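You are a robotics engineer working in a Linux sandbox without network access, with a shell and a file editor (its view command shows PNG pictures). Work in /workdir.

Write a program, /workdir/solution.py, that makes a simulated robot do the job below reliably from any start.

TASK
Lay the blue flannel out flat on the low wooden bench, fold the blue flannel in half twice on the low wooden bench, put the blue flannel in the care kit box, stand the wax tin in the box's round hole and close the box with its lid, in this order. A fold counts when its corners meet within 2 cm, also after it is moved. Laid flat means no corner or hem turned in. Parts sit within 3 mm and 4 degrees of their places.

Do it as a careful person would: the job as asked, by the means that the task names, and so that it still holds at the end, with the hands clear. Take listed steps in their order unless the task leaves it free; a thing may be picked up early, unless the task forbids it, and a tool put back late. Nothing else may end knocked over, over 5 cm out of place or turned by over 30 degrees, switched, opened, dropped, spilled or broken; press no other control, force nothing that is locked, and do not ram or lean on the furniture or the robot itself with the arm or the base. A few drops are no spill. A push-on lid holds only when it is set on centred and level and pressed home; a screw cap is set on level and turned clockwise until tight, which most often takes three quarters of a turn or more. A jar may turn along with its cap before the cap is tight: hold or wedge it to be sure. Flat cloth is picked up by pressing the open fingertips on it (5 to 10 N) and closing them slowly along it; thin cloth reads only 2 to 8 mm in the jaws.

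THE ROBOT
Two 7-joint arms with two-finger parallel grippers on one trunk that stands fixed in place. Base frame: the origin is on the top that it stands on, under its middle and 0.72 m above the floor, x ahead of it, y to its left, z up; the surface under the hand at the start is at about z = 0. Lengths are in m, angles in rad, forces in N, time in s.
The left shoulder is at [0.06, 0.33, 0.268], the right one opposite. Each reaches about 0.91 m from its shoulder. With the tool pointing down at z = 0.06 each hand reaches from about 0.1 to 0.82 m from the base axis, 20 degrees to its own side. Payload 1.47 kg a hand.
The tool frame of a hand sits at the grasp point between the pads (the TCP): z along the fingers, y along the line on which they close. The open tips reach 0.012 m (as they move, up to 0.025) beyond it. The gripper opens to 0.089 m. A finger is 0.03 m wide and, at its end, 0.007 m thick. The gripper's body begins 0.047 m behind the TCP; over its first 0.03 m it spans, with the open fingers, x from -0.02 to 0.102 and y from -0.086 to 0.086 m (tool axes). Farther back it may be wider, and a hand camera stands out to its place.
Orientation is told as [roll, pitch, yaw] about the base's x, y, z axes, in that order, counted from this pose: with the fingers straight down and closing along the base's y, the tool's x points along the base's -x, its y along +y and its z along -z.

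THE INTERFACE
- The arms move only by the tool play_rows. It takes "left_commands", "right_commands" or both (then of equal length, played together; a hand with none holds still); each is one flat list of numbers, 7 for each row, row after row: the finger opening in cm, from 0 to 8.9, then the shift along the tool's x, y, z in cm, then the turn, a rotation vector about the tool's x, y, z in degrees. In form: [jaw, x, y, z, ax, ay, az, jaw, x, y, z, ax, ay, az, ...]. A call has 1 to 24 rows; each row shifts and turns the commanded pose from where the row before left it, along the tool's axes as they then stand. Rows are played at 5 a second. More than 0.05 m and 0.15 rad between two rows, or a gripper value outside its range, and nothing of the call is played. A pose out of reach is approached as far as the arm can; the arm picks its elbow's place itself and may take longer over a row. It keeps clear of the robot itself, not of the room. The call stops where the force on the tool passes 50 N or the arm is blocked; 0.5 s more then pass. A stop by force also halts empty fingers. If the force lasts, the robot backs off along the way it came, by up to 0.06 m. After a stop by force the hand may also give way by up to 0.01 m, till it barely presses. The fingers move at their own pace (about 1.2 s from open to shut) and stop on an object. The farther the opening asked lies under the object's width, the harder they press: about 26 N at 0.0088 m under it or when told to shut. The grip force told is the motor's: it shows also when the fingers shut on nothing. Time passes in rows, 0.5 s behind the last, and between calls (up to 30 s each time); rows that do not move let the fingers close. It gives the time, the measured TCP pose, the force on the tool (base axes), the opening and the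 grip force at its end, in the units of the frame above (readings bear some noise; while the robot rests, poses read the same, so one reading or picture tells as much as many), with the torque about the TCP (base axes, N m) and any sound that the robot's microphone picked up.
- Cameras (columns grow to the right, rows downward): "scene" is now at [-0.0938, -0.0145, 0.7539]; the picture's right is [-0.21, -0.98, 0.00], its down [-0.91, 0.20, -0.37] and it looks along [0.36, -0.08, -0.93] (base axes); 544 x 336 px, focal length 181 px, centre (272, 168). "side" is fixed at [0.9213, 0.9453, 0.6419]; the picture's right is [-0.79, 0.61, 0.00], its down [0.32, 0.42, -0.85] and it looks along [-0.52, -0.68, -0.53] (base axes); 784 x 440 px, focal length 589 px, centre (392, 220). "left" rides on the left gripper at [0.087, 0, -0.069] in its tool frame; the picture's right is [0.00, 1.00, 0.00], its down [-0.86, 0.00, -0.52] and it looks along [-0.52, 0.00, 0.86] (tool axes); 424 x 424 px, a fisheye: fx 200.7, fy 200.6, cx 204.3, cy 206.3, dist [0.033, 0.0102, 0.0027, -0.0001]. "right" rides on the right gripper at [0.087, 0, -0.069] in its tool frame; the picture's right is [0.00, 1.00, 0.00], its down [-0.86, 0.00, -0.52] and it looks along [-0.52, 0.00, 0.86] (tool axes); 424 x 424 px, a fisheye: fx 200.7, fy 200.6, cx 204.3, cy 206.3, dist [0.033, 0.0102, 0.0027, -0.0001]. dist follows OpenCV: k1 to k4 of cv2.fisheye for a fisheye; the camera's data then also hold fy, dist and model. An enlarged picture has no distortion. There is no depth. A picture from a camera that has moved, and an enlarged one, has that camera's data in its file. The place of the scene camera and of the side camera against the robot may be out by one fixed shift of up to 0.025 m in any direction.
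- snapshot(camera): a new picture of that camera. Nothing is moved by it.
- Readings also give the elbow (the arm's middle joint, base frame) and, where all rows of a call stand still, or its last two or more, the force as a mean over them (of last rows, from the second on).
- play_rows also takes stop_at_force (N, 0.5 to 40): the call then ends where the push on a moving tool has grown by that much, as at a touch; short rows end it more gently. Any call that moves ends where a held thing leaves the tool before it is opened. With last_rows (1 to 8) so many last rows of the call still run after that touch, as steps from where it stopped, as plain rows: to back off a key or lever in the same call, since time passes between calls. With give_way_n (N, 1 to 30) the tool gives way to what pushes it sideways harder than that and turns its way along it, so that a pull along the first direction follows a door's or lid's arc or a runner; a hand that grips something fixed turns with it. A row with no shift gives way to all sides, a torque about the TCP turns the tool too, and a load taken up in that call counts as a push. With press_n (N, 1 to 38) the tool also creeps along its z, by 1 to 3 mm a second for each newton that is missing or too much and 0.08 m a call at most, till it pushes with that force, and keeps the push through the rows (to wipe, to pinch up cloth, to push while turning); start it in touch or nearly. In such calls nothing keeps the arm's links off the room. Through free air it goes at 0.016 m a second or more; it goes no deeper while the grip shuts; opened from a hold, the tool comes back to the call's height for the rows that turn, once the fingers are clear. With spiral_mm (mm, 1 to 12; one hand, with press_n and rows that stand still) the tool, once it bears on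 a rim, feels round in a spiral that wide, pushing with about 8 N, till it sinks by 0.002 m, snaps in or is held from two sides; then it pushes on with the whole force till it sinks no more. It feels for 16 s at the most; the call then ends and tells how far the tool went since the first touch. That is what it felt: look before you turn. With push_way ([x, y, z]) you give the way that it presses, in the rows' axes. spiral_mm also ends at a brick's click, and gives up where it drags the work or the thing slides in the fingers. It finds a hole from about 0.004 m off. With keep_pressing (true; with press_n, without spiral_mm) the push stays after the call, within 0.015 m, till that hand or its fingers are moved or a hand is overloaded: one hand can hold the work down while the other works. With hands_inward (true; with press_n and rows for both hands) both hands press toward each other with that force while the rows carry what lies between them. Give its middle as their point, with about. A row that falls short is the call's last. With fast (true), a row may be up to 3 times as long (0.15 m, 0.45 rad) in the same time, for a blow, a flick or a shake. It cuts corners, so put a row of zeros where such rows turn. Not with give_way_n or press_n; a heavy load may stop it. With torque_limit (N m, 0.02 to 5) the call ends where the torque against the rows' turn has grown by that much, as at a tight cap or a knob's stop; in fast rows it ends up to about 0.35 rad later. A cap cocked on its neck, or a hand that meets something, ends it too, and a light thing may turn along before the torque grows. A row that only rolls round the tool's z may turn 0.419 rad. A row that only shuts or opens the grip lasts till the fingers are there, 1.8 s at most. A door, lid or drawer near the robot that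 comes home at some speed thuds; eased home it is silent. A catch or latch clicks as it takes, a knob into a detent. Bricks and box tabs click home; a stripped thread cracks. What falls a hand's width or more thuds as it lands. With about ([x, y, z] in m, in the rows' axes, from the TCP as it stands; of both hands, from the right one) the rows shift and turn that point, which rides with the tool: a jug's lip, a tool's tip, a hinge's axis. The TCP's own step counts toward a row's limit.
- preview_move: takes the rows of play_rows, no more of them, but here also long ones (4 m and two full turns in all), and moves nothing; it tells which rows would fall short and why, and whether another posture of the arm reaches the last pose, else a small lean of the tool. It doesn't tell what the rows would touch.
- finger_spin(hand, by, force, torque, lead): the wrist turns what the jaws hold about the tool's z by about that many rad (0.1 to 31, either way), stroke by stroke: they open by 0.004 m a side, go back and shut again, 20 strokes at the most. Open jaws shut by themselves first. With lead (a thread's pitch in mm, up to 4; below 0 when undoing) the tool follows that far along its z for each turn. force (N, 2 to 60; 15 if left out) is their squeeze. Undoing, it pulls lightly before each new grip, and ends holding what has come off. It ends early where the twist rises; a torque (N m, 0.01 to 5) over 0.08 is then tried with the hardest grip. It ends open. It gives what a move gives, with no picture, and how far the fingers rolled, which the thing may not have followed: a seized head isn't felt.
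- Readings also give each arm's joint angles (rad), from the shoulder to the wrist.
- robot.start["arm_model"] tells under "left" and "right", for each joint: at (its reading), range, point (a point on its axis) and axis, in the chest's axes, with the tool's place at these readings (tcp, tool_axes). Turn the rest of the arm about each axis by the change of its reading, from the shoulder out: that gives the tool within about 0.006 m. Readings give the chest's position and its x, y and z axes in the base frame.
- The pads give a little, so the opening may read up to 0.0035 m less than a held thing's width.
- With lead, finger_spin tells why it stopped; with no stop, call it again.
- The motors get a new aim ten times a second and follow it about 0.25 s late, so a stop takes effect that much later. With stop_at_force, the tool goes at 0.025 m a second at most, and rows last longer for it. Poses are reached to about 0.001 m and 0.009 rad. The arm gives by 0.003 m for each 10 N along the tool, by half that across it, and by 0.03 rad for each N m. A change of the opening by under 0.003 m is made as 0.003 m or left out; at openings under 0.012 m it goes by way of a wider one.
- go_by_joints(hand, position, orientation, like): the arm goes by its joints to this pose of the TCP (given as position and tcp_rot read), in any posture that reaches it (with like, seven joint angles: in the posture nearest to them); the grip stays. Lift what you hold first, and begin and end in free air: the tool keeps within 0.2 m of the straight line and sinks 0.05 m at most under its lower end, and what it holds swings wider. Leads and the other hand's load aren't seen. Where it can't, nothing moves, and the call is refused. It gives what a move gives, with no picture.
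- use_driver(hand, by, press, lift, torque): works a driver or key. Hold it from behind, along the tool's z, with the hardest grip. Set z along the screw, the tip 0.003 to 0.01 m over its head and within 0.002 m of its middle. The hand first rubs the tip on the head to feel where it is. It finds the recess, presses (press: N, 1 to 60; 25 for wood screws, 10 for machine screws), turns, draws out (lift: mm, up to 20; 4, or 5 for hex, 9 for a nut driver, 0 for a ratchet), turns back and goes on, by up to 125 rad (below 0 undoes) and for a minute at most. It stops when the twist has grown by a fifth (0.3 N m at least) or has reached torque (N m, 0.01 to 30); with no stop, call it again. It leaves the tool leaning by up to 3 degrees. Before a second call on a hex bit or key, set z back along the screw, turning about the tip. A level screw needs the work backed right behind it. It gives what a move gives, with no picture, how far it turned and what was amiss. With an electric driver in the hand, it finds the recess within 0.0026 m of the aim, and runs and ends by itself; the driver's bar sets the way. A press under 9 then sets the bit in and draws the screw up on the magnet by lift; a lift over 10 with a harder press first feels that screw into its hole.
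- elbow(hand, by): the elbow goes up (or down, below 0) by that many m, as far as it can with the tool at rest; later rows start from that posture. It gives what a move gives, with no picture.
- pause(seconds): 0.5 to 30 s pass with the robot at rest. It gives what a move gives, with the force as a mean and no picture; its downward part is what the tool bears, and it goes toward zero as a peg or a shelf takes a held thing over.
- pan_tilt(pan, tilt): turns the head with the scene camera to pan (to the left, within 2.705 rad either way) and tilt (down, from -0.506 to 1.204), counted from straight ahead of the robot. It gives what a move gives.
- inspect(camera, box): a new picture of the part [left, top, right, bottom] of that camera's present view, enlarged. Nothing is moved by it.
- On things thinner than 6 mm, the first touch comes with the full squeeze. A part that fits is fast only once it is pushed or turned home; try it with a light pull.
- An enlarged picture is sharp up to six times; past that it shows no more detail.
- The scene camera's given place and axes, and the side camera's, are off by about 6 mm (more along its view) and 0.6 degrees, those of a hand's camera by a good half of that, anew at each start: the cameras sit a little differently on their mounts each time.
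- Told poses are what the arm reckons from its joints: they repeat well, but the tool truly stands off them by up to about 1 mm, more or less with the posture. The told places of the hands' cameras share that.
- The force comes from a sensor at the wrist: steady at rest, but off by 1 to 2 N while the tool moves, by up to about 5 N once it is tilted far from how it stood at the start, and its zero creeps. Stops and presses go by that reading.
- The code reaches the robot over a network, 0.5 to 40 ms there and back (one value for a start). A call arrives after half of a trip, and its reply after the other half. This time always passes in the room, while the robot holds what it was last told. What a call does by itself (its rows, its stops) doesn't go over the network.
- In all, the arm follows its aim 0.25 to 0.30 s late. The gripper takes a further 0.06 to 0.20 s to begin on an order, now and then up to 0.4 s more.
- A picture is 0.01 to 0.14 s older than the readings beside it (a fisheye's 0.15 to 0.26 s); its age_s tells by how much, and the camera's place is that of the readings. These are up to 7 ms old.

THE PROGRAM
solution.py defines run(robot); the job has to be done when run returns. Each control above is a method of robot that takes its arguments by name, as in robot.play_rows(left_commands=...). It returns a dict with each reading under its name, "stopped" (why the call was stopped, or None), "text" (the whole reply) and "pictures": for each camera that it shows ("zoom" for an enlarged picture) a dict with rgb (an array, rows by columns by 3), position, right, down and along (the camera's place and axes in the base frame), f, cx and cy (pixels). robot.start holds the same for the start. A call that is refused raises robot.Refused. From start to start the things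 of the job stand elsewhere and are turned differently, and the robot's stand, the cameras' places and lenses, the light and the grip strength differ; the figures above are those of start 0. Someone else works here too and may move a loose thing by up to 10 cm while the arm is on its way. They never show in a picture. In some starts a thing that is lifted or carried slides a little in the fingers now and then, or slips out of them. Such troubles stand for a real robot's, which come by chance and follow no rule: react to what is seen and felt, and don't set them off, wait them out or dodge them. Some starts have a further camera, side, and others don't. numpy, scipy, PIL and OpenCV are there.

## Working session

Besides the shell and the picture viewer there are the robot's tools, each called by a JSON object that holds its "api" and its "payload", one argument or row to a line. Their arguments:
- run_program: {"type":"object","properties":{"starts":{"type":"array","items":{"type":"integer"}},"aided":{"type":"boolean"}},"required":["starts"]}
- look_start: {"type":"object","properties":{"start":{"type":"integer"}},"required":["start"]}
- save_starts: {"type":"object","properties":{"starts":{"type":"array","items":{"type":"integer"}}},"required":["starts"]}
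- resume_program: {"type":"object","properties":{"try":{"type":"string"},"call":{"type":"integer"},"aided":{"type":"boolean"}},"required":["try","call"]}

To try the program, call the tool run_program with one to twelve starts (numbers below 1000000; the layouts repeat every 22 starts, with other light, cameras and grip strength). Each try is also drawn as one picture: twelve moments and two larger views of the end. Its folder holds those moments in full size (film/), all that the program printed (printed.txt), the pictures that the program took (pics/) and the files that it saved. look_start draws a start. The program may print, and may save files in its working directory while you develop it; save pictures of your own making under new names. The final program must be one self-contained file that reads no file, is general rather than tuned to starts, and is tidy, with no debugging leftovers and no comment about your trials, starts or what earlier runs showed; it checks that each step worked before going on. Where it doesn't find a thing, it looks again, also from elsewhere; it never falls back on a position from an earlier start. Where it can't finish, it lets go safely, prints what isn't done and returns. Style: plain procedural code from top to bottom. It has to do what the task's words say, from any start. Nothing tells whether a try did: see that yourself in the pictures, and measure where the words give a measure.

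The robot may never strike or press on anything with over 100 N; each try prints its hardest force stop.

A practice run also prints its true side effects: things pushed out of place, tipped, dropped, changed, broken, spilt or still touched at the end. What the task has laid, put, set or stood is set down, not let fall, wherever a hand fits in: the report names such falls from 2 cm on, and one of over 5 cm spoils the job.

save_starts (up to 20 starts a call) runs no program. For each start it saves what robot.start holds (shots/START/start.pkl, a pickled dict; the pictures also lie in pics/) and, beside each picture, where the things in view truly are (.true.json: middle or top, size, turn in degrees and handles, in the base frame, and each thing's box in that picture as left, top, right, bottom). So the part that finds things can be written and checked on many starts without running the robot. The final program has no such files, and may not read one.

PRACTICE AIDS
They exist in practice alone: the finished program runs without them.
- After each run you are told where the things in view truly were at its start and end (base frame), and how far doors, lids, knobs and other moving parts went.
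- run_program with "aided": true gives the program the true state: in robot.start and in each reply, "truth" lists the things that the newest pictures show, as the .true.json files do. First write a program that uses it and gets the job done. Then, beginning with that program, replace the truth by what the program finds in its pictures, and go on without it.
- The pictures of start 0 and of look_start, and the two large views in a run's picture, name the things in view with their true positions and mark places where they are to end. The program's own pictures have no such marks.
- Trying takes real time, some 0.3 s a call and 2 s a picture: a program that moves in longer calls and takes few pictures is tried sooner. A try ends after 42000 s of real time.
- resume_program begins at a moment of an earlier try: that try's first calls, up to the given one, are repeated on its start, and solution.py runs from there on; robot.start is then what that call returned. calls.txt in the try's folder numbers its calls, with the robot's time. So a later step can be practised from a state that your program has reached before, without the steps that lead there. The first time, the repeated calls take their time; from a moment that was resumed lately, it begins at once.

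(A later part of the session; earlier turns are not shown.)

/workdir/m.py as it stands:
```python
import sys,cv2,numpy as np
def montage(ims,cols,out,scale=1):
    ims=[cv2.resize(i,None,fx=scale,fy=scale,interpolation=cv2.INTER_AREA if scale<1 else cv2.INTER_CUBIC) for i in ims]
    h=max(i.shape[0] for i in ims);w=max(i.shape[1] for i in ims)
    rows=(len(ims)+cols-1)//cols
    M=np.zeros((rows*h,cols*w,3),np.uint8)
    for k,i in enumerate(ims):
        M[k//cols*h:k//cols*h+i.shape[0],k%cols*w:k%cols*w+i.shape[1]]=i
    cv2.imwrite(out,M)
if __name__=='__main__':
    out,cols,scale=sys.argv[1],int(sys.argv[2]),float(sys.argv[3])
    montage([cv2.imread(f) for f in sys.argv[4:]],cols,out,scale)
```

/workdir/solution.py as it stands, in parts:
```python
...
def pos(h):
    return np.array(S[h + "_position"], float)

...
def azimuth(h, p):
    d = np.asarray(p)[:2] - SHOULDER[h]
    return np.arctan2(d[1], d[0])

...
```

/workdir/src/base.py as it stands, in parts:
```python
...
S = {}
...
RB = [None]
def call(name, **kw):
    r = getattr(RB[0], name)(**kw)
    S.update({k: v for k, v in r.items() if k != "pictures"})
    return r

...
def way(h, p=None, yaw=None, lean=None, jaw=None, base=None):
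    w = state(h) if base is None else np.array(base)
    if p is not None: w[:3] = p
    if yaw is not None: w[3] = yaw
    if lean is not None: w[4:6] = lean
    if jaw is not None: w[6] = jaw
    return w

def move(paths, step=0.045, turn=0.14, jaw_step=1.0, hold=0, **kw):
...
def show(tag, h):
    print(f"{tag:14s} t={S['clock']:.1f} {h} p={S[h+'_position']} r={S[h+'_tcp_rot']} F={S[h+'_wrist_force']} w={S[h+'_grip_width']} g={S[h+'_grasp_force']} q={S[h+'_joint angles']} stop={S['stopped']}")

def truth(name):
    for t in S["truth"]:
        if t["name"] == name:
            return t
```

View /workdir/v/a.png

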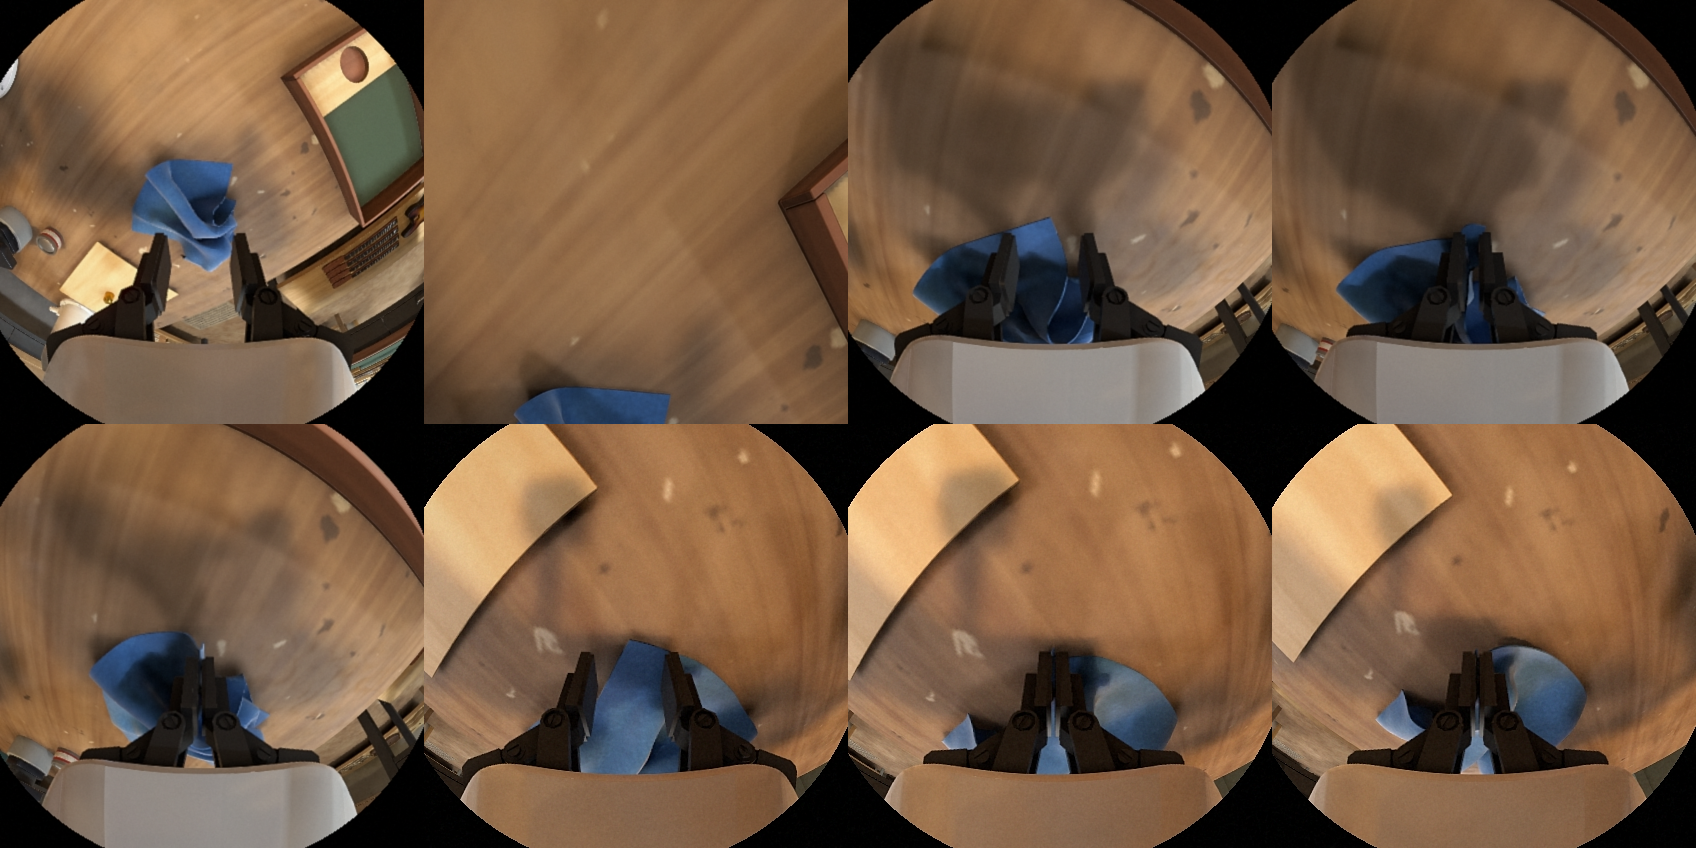

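View /workdir/v/b.png

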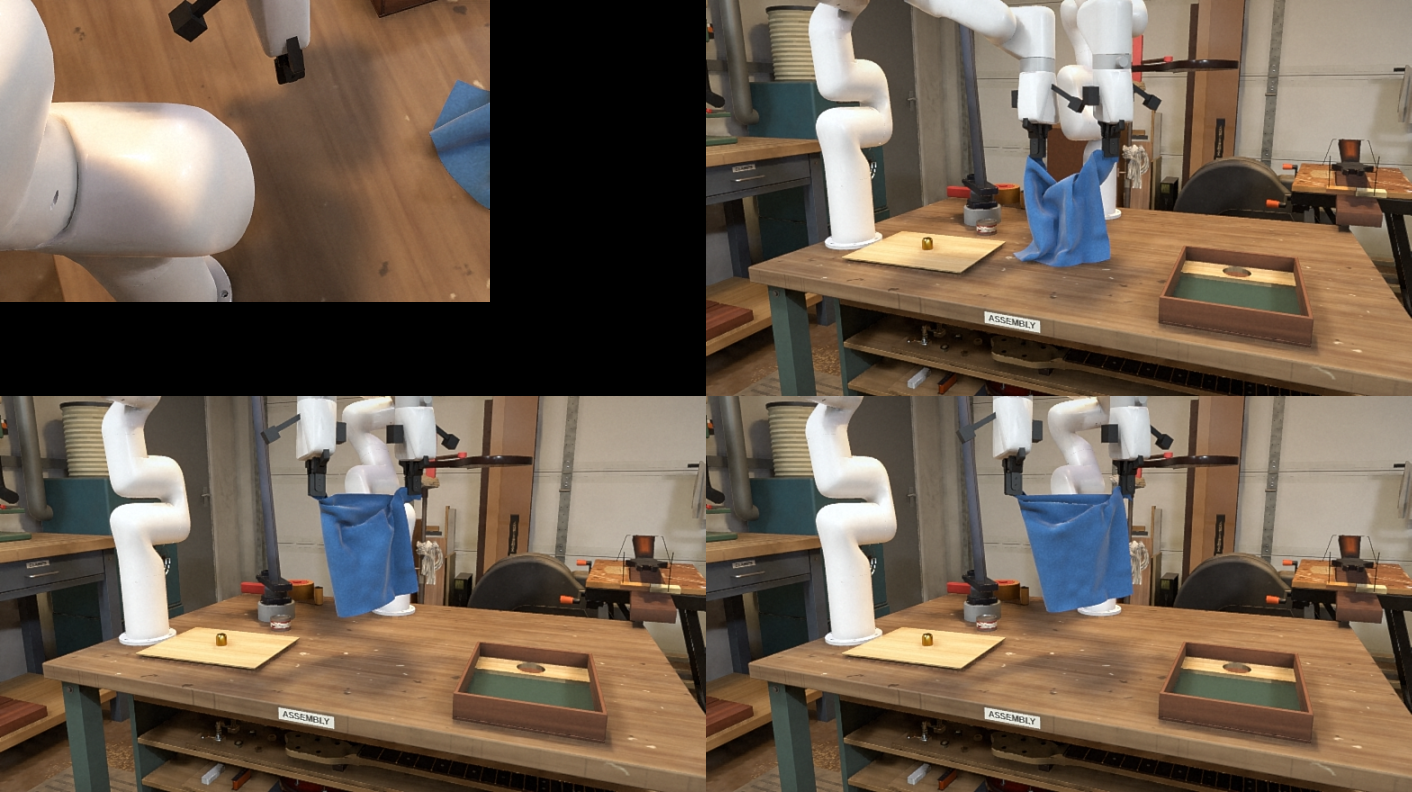

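```bash
cd /workdir; which gcc g++ cc clang; python3 --version; python3 -c "import numba" ; python3 -c "import matplotlib"; python3 - <<'E'
from geo import *
from m import montage
ims=[]
d='runs/003_start4/pics/'
for f in ['040_side','042_side','044_side','047_side']:
    im=cv2.imread(d+f+'.png')
    ims.append(im[70:310,320:500] if f=='040_side' else im[20:260,320:500])
montage(ims,4,'v/a.png',2.4)
E
ls runs/003_start4/film; python3 -c "
import cv2;print(cv2.imread('/workdir/runs/003_start4/film/11_53s.png').shape)"
```

```text
Python 3.13.15
00_0s.png
01_6s.png
02_11s.png
03_11s.png
04_17s.png
05_22s.png
06_32s.png
07_41s.png
08_47s.png
09_47s.png
10_53s.png
11_53s.png
(400, 640, 3)which: no gcc in (/usr/local/sbin:/usr/local/bin:/usr/sbin:/usr/bin:/sbin:/bin)
which: no g++ in (/usr/local/sbin:/usr/local/bin:/usr/sbin:/usr/bin:/sbin:/bin)
which: no cc in (/usr/local/sbin:/usr/local/bin:/usr/sbin:/usr/bin:/sbin:/bin)
which: no clang in (/usr/local/sbin:/usr/local/bin:/usr/sbin:/usr/bin:/sbin:/bin)
Traceback (most recent call last):
  File "<string>", line 1, in <module>
    import numba
ModuleNotFoundError: No module named 'numba'
Traceback (most recent call last):
  File "<string>", line 1, in <module>
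    import matplotlib
ModuleNotFoundError: No module named 'matplotlib'
```

View /workdir/v/a.png

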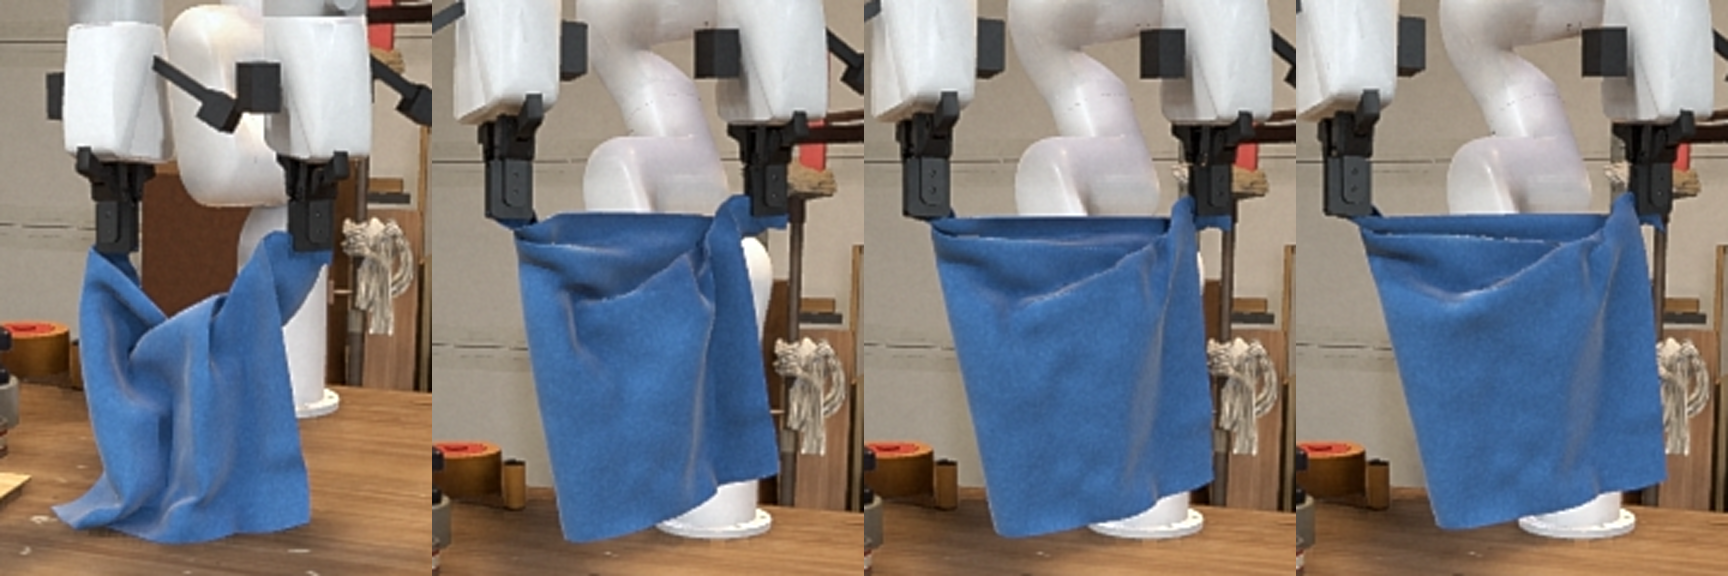

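```bash
cd /workdir/src; cat > e2.py <<'E'
def run(robot):
    RB[0] = robot
    S.update(robot.start)
    T = time.time()
    print("wall", T)
    V = (0, 0)
    box = np.array(truth("care kit box inside")["top"])[:2] + [-0.025, 0.025]
    lid = np.array(truth("maple box lid")["centre"])[:2]
    tin = np.array(truth("red wax tin")["centre"])[:2]
    cl = np.array(truth("blue flannel")["centre"])[:2]
    def over(h, c, z, yaw, ahead=0.04):
        return way(h, [*(c + (0.087 - ahead) * np.array([np.cos(yaw), np.sin(yaw)])), z], yaw=yaw, lean=V)
    call("pan_tilt", pan=0.15, tilt=1.1)
    move({"left": way("left", [0.3, 0.55, 0.3], yaw=-0.6, lean=V), "right": way("right", [0.38, -0.42, 0.3], yaw=-0.6, lean=V)}, step=0.1, turn=0.3, fast=True)
    show("park", "left"); show("park", "right")
    call("snapshot", camera="scene")
    call("inspect", camera="scene", box=[170, 70, 400, 240])
    h = "left"
    for yaw, z in ((-0.7, 0.24), (-2.2, 0.2), (-3.7, 0.24)):
        move({h: over(h, box, z, yaw)}, step=0.12, turn=0.4, fast=True, hold=1); show("box", h)
        call("snapshot", camera=h)
        call("inspect", camera=h, box=[90, 30, 320, 260])
    move({h: over(h, cl, 0.17, -3.7)}, step=0.12, turn=0.4, fast=True, hold=1); show("cloth", h)
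    call("snapshot", camera=h)
    call("inspect", camera=h, box=[110, 50, 300, 240])
    move({h: over(h, lid, 0.22, -3.7)}, step=0.12, turn=0.4, fast=True, hold=1); show("lid", h)
    call("snapshot", camera=h)
    move({h: over(h, tin + [0.05, 0.03], 0.15, -2.5, 0.0)}, step=0.12, turn=0.4, fast=True, hold=1); show("tin", h)
    call("snapshot", camera=h)
    print(time.time() - T)
E
cat base.py e2.py > ../solution.py
```

```text
(no output)
```

{"api": "run_program", "payload": {
  "starts": [1,6,9,20],
  "aided": true
}}

```text
start 1: the program ran to its end; ended at 15 s after 20 calls; force stops 0; side effects: none; picture: runs/004_start1/film.png
truly, at the start (base frame, m): blue flannel middle [0.445, 0.057, 0.017], its own corners [[0.433, -0.042, 0.017], [0.512, 0.041, 0.001], [0.443, 0.183, 0.001], [0.349, 0.013, 0.002]], 29% lying open; low wooden bench top [0.297, 0.17, 0.0], turned 45.0 degrees; care kit box inside top [0.711, 0.23, 0.005], turned 45.0 degrees; red wax tin middle [0.124, -0.018, 0.016], turned 48.0 degrees; maple box lid middle [0.24, -0.173, 0.018], turned -57.0 degrees
truly, at the end (base frame, m): blue flannel middle [0.445, 0.057, 0.017], its own corners [[0.433, -0.042, 0.017], [0.512, 0.041, 0.001], [0.443, 0.183, 0.001], [0.349, 0.013, 0.002]], 29% lying open; low wooden bench top [0.297, 0.17, 0.0], turned 45.0 degrees; care kit box inside top [0.711, 0.23, 0.005], turned 45.0 degrees; red wax tin middle [0.124, -0.018, 0.016], turned 48.0 degrees; maple box lid middle [0.24, -0.173, 0.018], turned -57.0 degrees; red tape gun middle [-0.231, 0.095, 0.029], turned 45.0 degrees
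wall 1798415616.5389857
park           t=3.5 left p=[0.2999, 0.5499, 0.3003] r=[0.0, -0.003, -0.6] F=[0.1, -0.2, 0.1] w=0.089 g=0.0 q=[-0.815, -0.527, 0.056, 2.323, 0.033, 1.346, 1.766] stop=None
park           t=3.5 right p=[0.3804, -0.4192, 0.3006] r=[0.002, 0.002, -0.601] F=[-0.2, 0.1, 0.0] w=0.089 g=0.1 q=[0.33, -0.574, -0.468, 2.293, -0.25, 1.379, -2.562] stop=None
box            t=5.6 left p=[0.722, 0.2245, 0.2387] r=[-0.002, 0.002, -0.702] F=[0.3, 0.2, 0.6] w=0.089 g=0.1 q=[-0.065, 0.85, 0.499, 0.826, -0.367, 1.534, 2.737] stop=None
box            t=7.3 left p=[0.6575, 0.2168, 0.1989] r=[0.0, 0.007, -2.204] F=[0.2, -0.1, -0.2] w=0.089 g=0.0 q=[-0.41, 0.648, 0.841, 1.438, -0.496, 1.272, 1.412] stop=None
box            t=8.9 left p=[0.6465, 0.2807, 0.2405] r=[0.002, -0.001, 2.586] F=[-0.1, -0.2, -0.2] w=0.089 g=0.1 q=[-0.71, 0.695, 1.155, 1.442, -0.632, 1.414, -0.099] stop=None
cloth          t=11.1 left p=[0.4058, 0.0806, 0.1708] r=[0.004, 0.002, 2.587] F=[-0.2, -0.3, 0.1] w=0.089 g=0.1 q=[-1.119, 0.344, 1.808, 2.283, -0.4, 0.979, 0.379] stop=None
lid            t=12.5 left p=[0.1978, -0.1478, 0.22] r=[-0.006, -0.003, 2.583] F=[0.4, 0.0, 0.2] w=0.089 g=0.1 q=[-0.81, -0.22, 2.025, 1.936, 0.216, 1.122, 0.571] stop=None
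tin            t=14.9 left p=[0.1053, -0.0401, 0.1497] r=[0.004, -0.003, -2.503] F=[0.0, -0.5, 0.1] w=0.089 g=0.0 q=[-0.819, 0.33, 2.283, 2.503, -0.323, 0.88, 2.34] stop=None
43.12041902542114

start 6: the program ran to its end; ended at 15 s after 20 calls; force stops 0; side effects: none; picture: runs/004_start6/film.png
truly, at the start (base frame, m): blue flannel middle [0.403, 0.004, 0.016], its own corners [[0.372, -0.074, 0.001], [0.463, -0.011, 0.002], [0.434, 0.118, 0.001], [0.284, -0.06, 0.001]], 35% lying open; low wooden bench top [0.332, 0.134, 0.0], turned 45.0 degrees; care kit box inside top [0.746, 0.194, 0.005], turned 45.0 degrees; red wax tin middle [0.157, -0.056, 0.016], turned 46.0 degrees; maple box lid middle [0.31, -0.206, 0.019], turned 157.0 degrees
truly, at the end (base frame, m): blue flannel middle [0.403, 0.004, 0.016], its own corners [[0.372, -0.074, 0.001], [0.463, -0.011, 0.002], [0.434, 0.118, 0.001], [0.284, -0.06, 0.001]], 35% lying open; low wooden bench top [0.332, 0.134, 0.0], turned 45.0 degrees; care kit box inside top [0.746, 0.194, 0.005], turned 45.0 degrees; red wax tin middle [0.157, -0.056, 0.016], turned 46.0 degrees; maple box lid middle [0.31, -0.206, 0.019], turned 157.0 degrees; red tape gun middle [-0.196, 0.059, 0.029], turned 45.0 degrees; chrome tuner middle [0.18, -0.244, -0.223], turned 135.0 degrees; tuner nut middle [0.272, -0.152, -0.247], turned 45.0 degrees
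wall 1798415616.0404017
park           t=3.5 left p=[0.3, 0.5511, 0.3005] r=[0.0, 0.004, -0.601] F=[0.2, -0.2, -0.2] w=0.0887 g=0.0 q=[-0.717, -0.522, -0.019, 2.318, -0.014, 1.347, 1.812] stop=None
park           t=3.5 right p=[0.3795, -0.4204, 0.3006] r=[0.0, -0.002, -0.599] F=[0.0, 0.4, 0.1] w=0.0887 g=0.0 q=[0.178, -0.545, -0.354, 2.3, -0.185, 1.36, -2.634] stop=None
box            t=6.5 left p=[0.734, 0.2057, 0.245] r=[-0.002, -0.007, -0.695] F=[0.3, 0.3, -0.3] w=0.0887 g=0.0 q=[0.082, 1.014, 0.393, 0.478, -0.33, 1.674, 2.707] stop=None
box            t=8.1 left p=[0.6935, 0.1807, 0.1997] r=[-0.002, 0.0, -2.199] F=[0.2, -0.2, 0.0] w=0.0887 g=0.1 q=[-0.175, 0.78, 0.693, 1.147, -0.476, 1.37, 1.403] stop=None
box            t=9.7 left p=[0.6812, 0.2445, 0.2406] r=[-0.003, 0.003, 2.583] F=[0.2, 0.0, -0.1] w=0.0887 g=0.1 q=[-0.44, 0.745, 0.953, 1.22, -0.592, 1.45, -0.119] stop=None
cloth          t=12.1 left p=[0.3637, 0.029, 0.1707] r=[0.001, -0.003, 2.581] F=[0.3, 0.0, 0.0] w=0.0887 g=0.0 q=[-1.07, 0.216, 1.89, 2.281, -0.251, 0.948, 0.415] stop=None
lid            t=13.5 left p=[0.2695, -0.182, 0.2201] r=[-0.002, 0.0, 2.585] F=[0.3, 0.0, 0.2] w=0.0887 g=0.1 q=[-1.122, -0.471, 2.121, 1.686, 0.422, 1.225, 0.344] stop=None
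tin            t=15.0 left p=[0.1378, -0.0773, 0.1497] r=[0.002, 0.0, -2.501] F=[0.3, -0.2, -0.2] w=0.0887 g=0.1 q=[-0.031, -0.389, 1.361, 2.346, 0.478, 0.937, 1.656] stop=None
45.758060932159424

start 9: the program ran to its end; ended at 13 s after 20 calls; force stops 0; side effects: none; picture: runs/004_start9/film.png
truly, at the start (base frame, m): blue flannel middle [0.452, 0.018, 0.017], its own corners [[0.446, -0.073, 0.01], [0.518, 0.008, 0.001], [0.46, 0.121, 0.001], [0.353, -0.056, 0.002]], 30% lying open; low wooden bench top [0.297, 0.17, 0.0], turned 45.0 degrees; care kit box inside top [0.711, 0.23, 0.005], turned 45.0 degrees; red wax tin middle [0.13, -0.007, 0.016], turned 59.0 degrees; maple box lid middle [0.264, -0.189, 0.018], turned -18.0 degrees; care kit box middle [0.686, 0.254, 0.022], turned 45.0 degrees
truly, at the end (base frame, m): blue flannel middle [0.452, 0.018, 0.017], its own corners [[0.446, -0.073, 0.01], [0.518, 0.008, 0.001], [0.46, 0.121, 0.001], [0.353, -0.056, 0.002]], 30% lying open; low wooden bench top [0.297, 0.17, 0.0], turned 45.0 degrees; care kit box inside top [0.711, 0.23, 0.005], turned 45.0 degrees; red wax tin middle [0.13, -0.007, 0.016], turned 59.0 degrees; maple box lid middle [0.264, -0.189, 0.018], turned -18.0 degrees; red tape gun middle [-0.231, 0.095, 0.029], turned 45.0 degrees
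wall 1798415615.6129072
park           t=3.5 left p=[0.2995, 0.5503, 0.3001] r=[-0.005, 0.002, -0.599] F=[0.2, 0.4, -0.2] w=0.0887 g=0.1 q=[-0.803, -0.522, 0.047, 2.318, 0.023, 1.351, 1.777] stop=None
park           t=3.5 right p=[0.3813, -0.4195, 0.3003] r=[-0.004, 0.002, -0.602] F=[-0.3, -0.2, 0.2] w=0.0887 g=0.0 q=[0.323, -0.565, -0.461, 2.29, -0.248, 1.377, -2.566] stop=None
box            t=5.6 left p=[0.7228, 0.2237, 0.2419] r=[0.005, -0.003, -0.703] F=[0.1, -0.4, 0.5] w=0.0887 g=0.1 q=[-0.058, 0.843, 0.487, 0.829, -0.361, 1.529, 2.735] stop=None
box            t=7.2 left p=[0.6572, 0.2173, 0.1989] r=[-0.003, 0.0, -2.201] F=[-0.2, -0.5, -0.1] w=0.0887 g=0.0 q=[-0.401, 0.644, 0.824, 1.435, -0.48, 1.274, 1.405] stop=None
box            t=8.7 left p=[0.6466, 0.2803, 0.2403] r=[0.0, 0.002, 2.583] F=[-0.1, -0.6, -0.1] w=0.0887 g=0.1 q=[-0.703, 0.679, 1.134, 1.449, -0.614, 1.4, -0.112] stop=None
cloth          t=10.1 left p=[0.4116, 0.0419, 0.17] r=[-0.002, 0.0, 2.583] F=[-0.1, -0.2, -0.2] w=0.0887 g=0.0 q=[-0.78, 0.318, 1.539, 2.18, -0.387, 0.986, 0.421] stop=None
lid            t=11.5 left p=[0.2242, -0.1648, 0.2214] r=[0.0, 0.002, 2.583] F=[-0.5, -0.6, -0.2] w=0.0887 g=0.0 q=[0.194, 0.419, 1.222, 1.827, -0.424, 1.194, 0.991] stop=None
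tin            t=13.2 left p=[0.1118, -0.0289, 0.1497] r=[0.002, -0.002, -2.494] F=[-0.5, 0.1, -0.1] w=0.0887 g=0.0 q=[0.25, -0.585, 1.124, 2.506, 0.628, 1.011, 1.578] stop=None
39.852973222732544

start 20: the program ran to its end; ended at 15 s after 20 calls; force stops 0; side effects: none; picture: runs/004_start20/film.png
truly, at the start (base frame, m): blue flannel middle [0.401, -0.029, 0.021], its own corners [[0.386, -0.108, 0.004], [0.452, -0.028, 0.002], [0.402, 0.101, 0.001], [0.32, -0.087, 0.003]], 32% lying open; low wooden bench top [0.297, 0.099, 0.0], turned 45.0 degrees; care kit box inside top [0.711, 0.159, 0.005], turned 45.0 degrees; red wax tin middle [0.13, -0.08, 0.016], turned 69.0 degrees; maple box lid middle [0.244, -0.212, 0.018], turned -50.0 degrees; care kit box middle [0.686, 0.184, 0.022], turned 45.0 degrees
truly, at the end (base frame, m): blue flannel middle [0.401, -0.029, 0.021], its own corners [[0.386, -0.108, 0.004], [0.452, -0.028, 0.002], [0.402, 0.101, 0.001], [0.32, -0.087, 0.003]], 32% lying open; low wooden bench top [0.297, 0.099, 0.0], turned 45.0 degrees; care kit box inside top [0.711, 0.159, 0.005], turned 45.0 degrees; red wax tin middle [0.13, -0.08, 0.016], turned 69.0 degrees; maple box lid middle [0.244, -0.212, 0.018], turned -50.0 degrees; red tape gun middle [-0.231, 0.024, 0.029], turned 45.0 degrees
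wall 1798415615.5350866
park           t=3.0 left p=[0.2997, 0.55, 0.2999] r=[-0.002, 0.004, -0.599] F=[0.1, -0.3, -0.1] w=0.0888 g=0.1 q=[-0.901, -0.529, 0.126, 2.32, 0.063, 1.351, 1.737] stop=None
park           t=3.0 right p=[0.3797, -0.4194, 0.2992] r=[0.005, 0.0, -0.595] F=[0.1, -0.1, -0.1] w=0.0888 g=0.1 q=[-0.229, -0.504, -0.038, 2.309, -0.014, 1.337, -2.805] stop=None
box            t=5.6 left p=[0.7221, 0.1531, 0.2425] r=[0.002, -0.005, -0.7] F=[0.1, 0.2, 0.1] w=0.0888 g=0.0 q=[0.11, 1.016, 0.571, 0.515, -0.48, 1.672, 2.822] stop=None
box            t=7.2 left p=[0.6578, 0.1463, 0.2007] r=[0.002, 0.0, -2.204] F=[0.4, -0.2, 0.0] w=0.0888 g=0.0 q=[-0.293, 0.749, 0.913, 1.321, -0.586, 1.344, 1.55] stop=None
box            t=8.8 left p=[0.646, 0.2094, 0.2395] r=[0.0, 0.0, 2.587] F=[0.2, -0.4, -0.2] w=0.0888 g=0.1 q=[-0.586, 0.789, 1.237, 1.382, -0.74, 1.473, 0.059] stop=None
cloth          t=11.2 left p=[0.3616, -0.0039, 0.1704] r=[0.0, 0.0, 2.587] F=[-0.1, -0.3, -0.1] w=0.0888 g=0.1 q=[-0.658, 0.49, 1.614, 2.18, -0.569, 1.061, 0.71] stop=None
lid            t=12.6 left p=[0.2022, -0.1871, 0.2193] r=[0.0, -0.003, 2.58] F=[0.0, -0.4, -0.1] w=0.0888 g=0.1 q=[0.283, 0.539, 1.25, 1.752, -0.536, 1.253, 1.107] stop=None
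tin            t=15.0 left p=[0.1104, -0.1018, 0.1503] r=[0.0, 0.003, -2.503] F=[-0.1, -0.1, -0.1] w=0.0888 g=0.1 q=[0.086, -0.059, 1.361, 2.292, 0.072, 0.866, 2.04] stop=None
43.19930410385132
```

```bash
cd /workdir; ls runs; for d in runs/*; do grep -H wall $d/printed.txt; done
```

```text
003_start4
004_start1
004_start20
004_start6
004_start9
runs/004_start1/printed.txt:wall 1798415616.5389857
runs/004_start20/printed.txt:wall 1798415615.5350866
runs/004_start6/printed.txt:wall 1798415616.0404017
runs/004_start9/printed.txt:wall 1798415615.6129072
```

```bash
cd /workdir/runs/004_start9/pics; ls *.png | tr '\n' ' '; python3 ../../../m.py ../../../v/a.png 4 1 $(ls *_left.png *_zoom.png | sort | tail -n +2)
```

```text
000_left.png 000_right.png 000_scene.png 000_side.png 003_scene.png 004_zoom.png 006_left.png 007_zoom.png 009_left.png 010_zoom.png 013_left.png 014_zoom.png 016_left.png 017_zoom.png 019_left.png 021_left.png 
```

View /workdir/v/a.png

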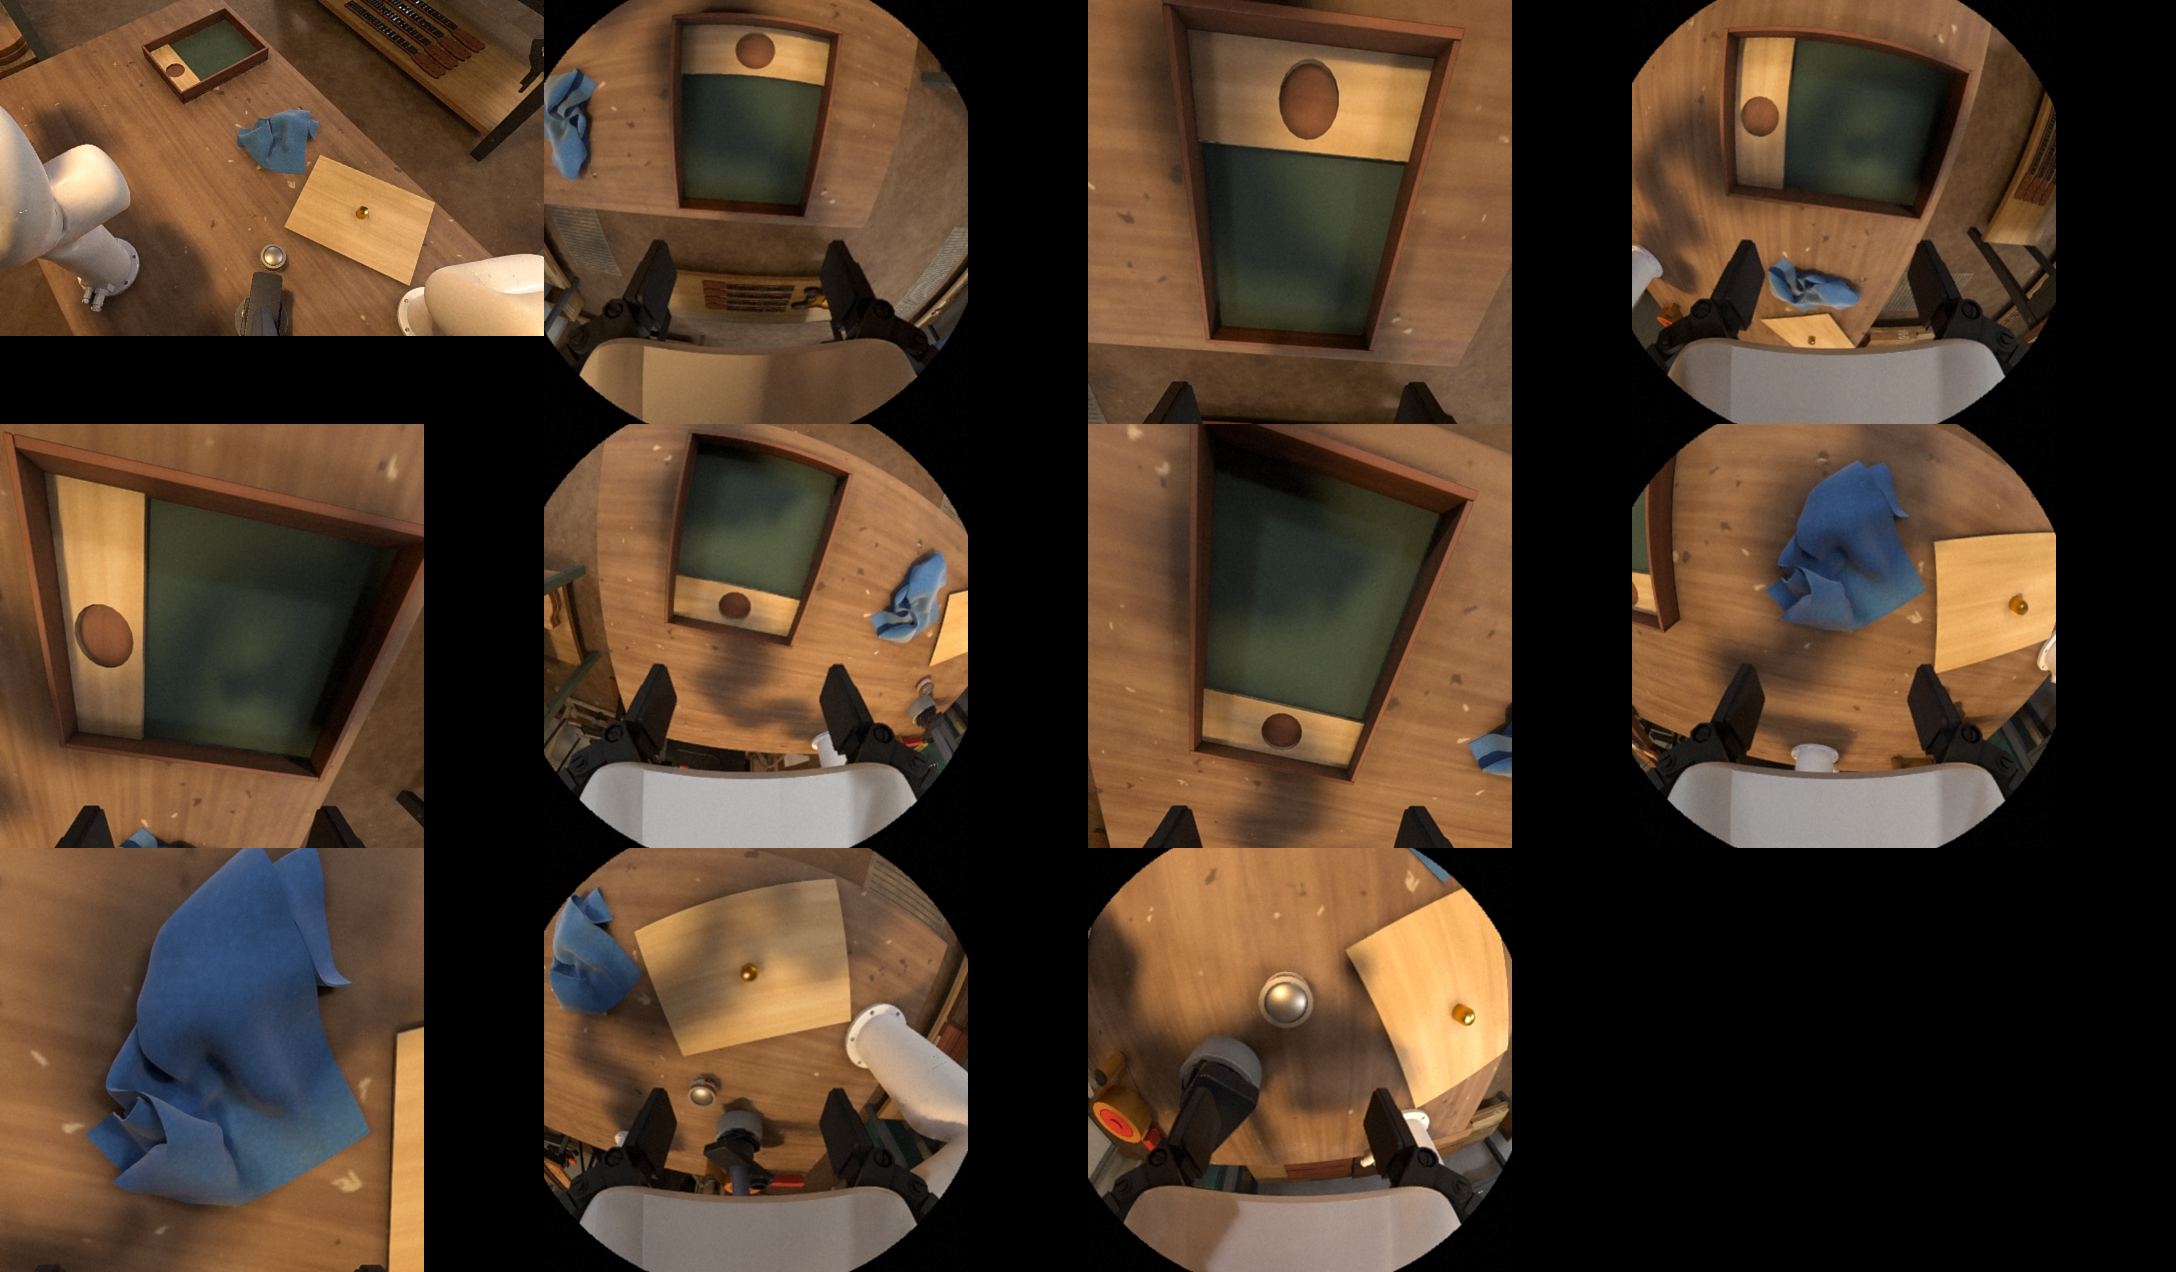

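```bash
cd /workdir
cat > src/vis.py <<'E'

# ---------------------------------------------------------------- cameras

MOUNT = {"left": np.zeros(6), "right": np.zeros(6)}


def frame(pic, mount=None):
    """Place and axes (columns: right, down, along) of a picture's camera, with the mount's error taken out."""
    axes = np.stack([pic["right"], pic["down"], pic["along"]], 1)
    if mount is None:
        mount = MOUNT.get(pic.get("camera"), np.zeros(6))
    return pic["position"] + axes @ mount[:3], axes @ Rot.from_rotvec(mount[3:]).as_matrix()


def bend(pic, t):
    k = pic["dist"]
    return t * (1 + k[0] * t**2 + k[1] * t**4 + k[2] * t**6 + k[3] * t**8)


def project(pic, points, mount=None):
    eye, axes = frame(pic, mount)
    d = (np.asarray(points, float) - eye) @ axes
    if pic.get("model") == "fisheye":
        r = np.hypot(d[..., 0], d[..., 1]) + 1e-12
        scale = bend(pic, np.arctan2(r, d[..., 2])) / r
    else:
        scale = 1 / np.maximum(d[..., 2], 1e-6)
    return d[..., :2] * scale[..., None] * [pic["f"], pic.get("fy", pic["f"])] + [pic["cx"] - HALF_PX, pic["cy"] - HALF_PX]


def rays(pic, pixels, mount=None):
    eye, axes = frame(pic, mount)
    xy = (np.asarray(pixels, float) - [pic["cx"] - HALF_PX, pic["cy"] - HALF_PX]) / [pic["f"], pic.get("fy", pic["f"])]
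    if pic.get("model") == "fisheye":
        r = np.linalg.norm(xy, axis=-1, keepdims=True) + 1e-12
        grid = np.linspace(0, 1.5, 600)
        xy = xy / r * np.tan(np.interp(r, bend(pic, grid), grid))
    d = np.concatenate([xy, np.ones_like(xy[..., :1])], -1) @ axes.T
    return eye, d / np.linalg.norm(d, axis=-1, keepdims=True)


def on_plane(pic, pixels, z, mount=None):
    eye, d = rays(pic, pixels, mount)
    return eye + d * ((z - eye[2]) / d[..., 2:])


def clear_view(pic, pixels):
    """Which pixels show the room, and not the gripper or the lens's rim."""
    u, v = pixels[..., 0], pixels[..., 1]
    h, w = pic["rgb"].shape[:2]
    ok = (u >= 1) & (v >= 1) & (u <= w - 2) & (v <= h - 2)
    if pic.get("model") == "fisheye":
        ok &= (np.hypot(u - pic["cx"], v - pic["cy"]) < 212) & (v < pic["cy"] + 22)
    return ok


def top_view(pic, centre, half, z, cell=0.001):
    """The picture laid on the plane at height z: image (rows along x, columns along y), valid mask, cell centres."""
    steps = (np.arange(int(round(2 * half / cell))) + 0.5) * cell - half
    x, y = np.meshgrid(centre[0] + steps, centre[1] + steps, indexing="ij")
    points = np.stack([x, y, np.full_like(x, z)], -1)
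    uv = project(pic, points).astype(np.float32)
    image = cv2.remap(np.ascontiguousarray(pic["rgb"], np.float32), uv[..., 0], uv[..., 1], cv2.INTER_CUBIC)
    return np.clip(image, 0, 255), clear_view(pic, uv), points


def peak_offset(a, b, c):
    return 0.5 * (a - c) / min(a - 2 * b + c, -1e-9)


def calibrate(camera, pics, centre):
    """Finds how the camera really sits on its hand, from the bench's marks seen with the hand turned different ways."""
    size, reach = 14, 13
    matches = []
    views = []
    for pic in pics:
        image, valid, points = top_view(pic, centre, 0.32, 0.0)
        grey = np.log(image.mean(2) + 8)
        fine = cv2.GaussianBlur(grey, (0, 0), 1.3) - cv2.GaussianBlur(grey, (0, 0), 6)
        valid &= np.linalg.norm(points[..., :2] - pic["position"][:2], axis=-1) < 1.3 * pic["position"][2]
        valid &= image[..., 0] > image[..., 2]
        views.append((fine, cv2.erode(valid.astype(np.uint8), np.ones((2 * size + 5,) * 2), borderValue=0)))
    for a, b in combinations(range(len(pics)), 2):
        both = views[a][1] & views[b][1]
        both[:size + reach] = both[-size - reach:] = both[:, :size + reach] = both[:, -size - reach:] = 0
        spots = cv2.goodFeaturesToTrack(views[a][0], 120, 0.001, 14, mask=both, blockSize=9)
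        for j, i in ([] if spots is None else spots[:, 0].astype(int)):
            patch = views[a][0][i - size:i + size + 1, j - size:j + size + 1]
            wide = size + reach
            score = cv2.matchTemplate(views[b][0][i - wide:i + wide + 1, j - wide:j + wide + 1], patch, cv2.TM_CCOEFF_NORMED)
            m, n = np.unravel_index(score.argmax(), score.shape)
            if score[m, n] < 0.75 or not (0 < m < 2 * reach and 0 < n < 2 * reach):
                continue
            shift = [m - reach + peak_offset(*score[m - 1:m + 2, n]), n - reach + peak_offset(*score[m, n - 1:n + 2]), 0]
            matches.append((a, b, project(pics[a], points[i, j]), project(pics[b], points[i, j] + 0.001 * np.array(shift))))
    if len(matches) < 20:
        return False
    index = np.array([m[:2] for m in matches])
    pixels = np.array([m[2:] for m in matches])

    def misfit(mount):
        seen = np.zeros((len(matches), 2, 2))
        for k, pic in enumerate(pics):
            seen[index == k] = on_plane(pic, pixels[index == k], 0.0, mount)[:, :2]
        return np.r_[(seen[:, 0] - seen[:, 1]).ravel() * 1000, mount[:3] * 100, mount[3:] * 60]

    mount = np.zeros(6)
    for scale in (3.0, 1.0, 0.4):
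        mount = least_squares(misfit, mount, loss="cauchy", f_scale=scale, x_scale=0.003).x
    agree = np.linalg.norm(misfit(mount)[:-6].reshape(-1, 2), axis=1) < 1.0
    log("calibration", len(matches), agree.sum(), np.median(np.abs(misfit(mount)[:-6])), mount * 1000)
    if agree.sum() < 15:
        return False
    MOUNT[camera] = mount
    return True
E
cat > dev.py <<'E'
import glob,json,sys,pickle,os
import numpy as np,cv2
from itertools import combinations
from scipy.optimize import least_squares
from scipy.spatial.transform import Rotation as Rot
from m import montage
np.set_printoptions(precision=4,suppress=True,linewidth=170)
HALF_PX=0.5
def log(*a): print(*a)
exec(open('/workdir/src/vis.py').read())
def loadpic(f,camera=None):
    p=json.load(open(f.replace('.png','.json')))
    for k in('position','right','down','along'):p[k]=np.array(p[k])
    p['rgb']=cv2.imread(f)[...,::-1].copy()
    p['camera']=camera or f.split('_')[-1][:-4]
    return p
def load(i):
    s=pickle.load(open(f'/workdir/shots/{i}/start.pkl','rb'));th={}
    for f in glob.glob(f'/workdir/shots/{i}/pics/*.true.json'):
        for t in json.load(open(f))['things']: th[t['name']]=t
    return s,th
def disp(im): return np.ascontiguousarray(np.clip(im,0,255).astype(np.uint8)[::-1,::-1,::-1])
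def dpx(c,half,P,cell=0.001): return (int(round((c[1]+half-P[1])/cell-.5)),int(round((c[0]+half-P[0])/cell-.5)))
E
python3 - <<'E'
exec(open('dev.py').read())
for s in (1,6,9,20):
    pics=[loadpic(f) for f in sorted(glob.glob(f'runs/004_start{s}/pics/*_left.png'))]
    for HALF_PX in (0,0.5):
        MOUNT['left']=np.zeros(6)
        calibrate('left',pics,[0.42,0.1]);calibrate('left',pics,[0.42,0.1])
    print(pics[0]['f'],pics[0]['cx'],pics[0]['cy'])
E
```

```text
calibration 514 101 1.4068778432295148 [-1.0595 -3.0662  7.9013 -4.2362  4.5405 -2.9034]
calibration 575 73 1.7222882796509853 [-0.7338 -3.9915  8.0445 -5.7423  4.3095 -5.4062]
calibration 527 108 1.5123451437402124 [-1.0778 -3.6551  7.8352 -3.255   2.4154 -3.8367]
calibration 578 92 1.7079556649870904 [-1.0225 -3.9039  8.0046 -3.5304  2.4215 -4.4639]
200.7 204.3 206.3
calibration 603 121 2.072211932721113 [-0.9415 -0.4257 -3.1475  0.0522  0.767   3.8536]
calibration 623 110 2.085683216259404 [-1.0453 -0.9044 -3.2099 -0.8637  1.0669  3.3955]
calibration 608 135 1.8493754384102459 [-0.8885 -0.893  -3.1627  1.4635 -1.6089  3.5353]
calibration 608 117 2.021335803985634 [-1.2646 -0.9316 -3.1024  1.4853 -0.9219  3.8136]
200.7 204.3 206.3
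calibration 594 135 2.058255473926823 [-0.6432  0.6175  3.4257 -3.8658  2.5663 -3.1726]
calibration 573 117 2.1246456873928175 [-0.6774  0.422   3.4744 -4.2998  2.5769 -3.2893]
calibration 590 135 2.0265865821175453 [-0.6515  0.6159  3.6308 -1.0187  0.0315 -3.3654]
calibration 585 127 2.054263647535665 [-0.5602  0.584   3.7071 -0.9202 -0.1672 -3.537 ]
200.7 204.3 206.3
calibration 808 120 2.1321965497207995 [-1.5728 -1.1676  0.3307 -7.8589  3.0964 -7.344 ]
calibration 820 98 2.1630031573659743 [-2.5544 -0.7369  0.0195 -9.5854  4.3052 -2.8164]
calibration 780 92 1.9530844989927576 [-1.7814 -0.9033  0.3982 -5.7586  0.7505 -5.6608]
calibration 812 96 2.1117369891819893 [-2.1797 -0.4722  0.4198 -5.5583  1.1419 -3.7292]
200.7 204.3 206.3
```

```bash
cd /workdir; python3 - <<'E'
exec(open('dev.py').read())
s=6
pics=[loadpic(f) for f in sorted(glob.glob(f'runs/004_start{s}/pics/*_left.png'))]
calibrate('left',pics,[0.42,0.1])
ims=[]
for p in pics[:6]:
    im,v,_=top_view(p,[0.42,0.1],0.25,0)
    g=np.log(im.mean(2)+8); fine=cv2.GaussianBlur(g,(0,0),1.3)-cv2.GaussianBlur(g,(0,0),6)
    ims.append(disp(np.repeat(((128+fine*900)*v)[...,None],3,2)))
    print(p['age_s'])
montage(ims,3,'v/a.png',0.9)
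E
```

```text
calibration 608 135 1.8493754384102459 [-0.8885 -0.893  -3.1627  1.4635 -1.6089  3.5353]
0.199
0.198
0.206
0.204
0.199
0.219
```

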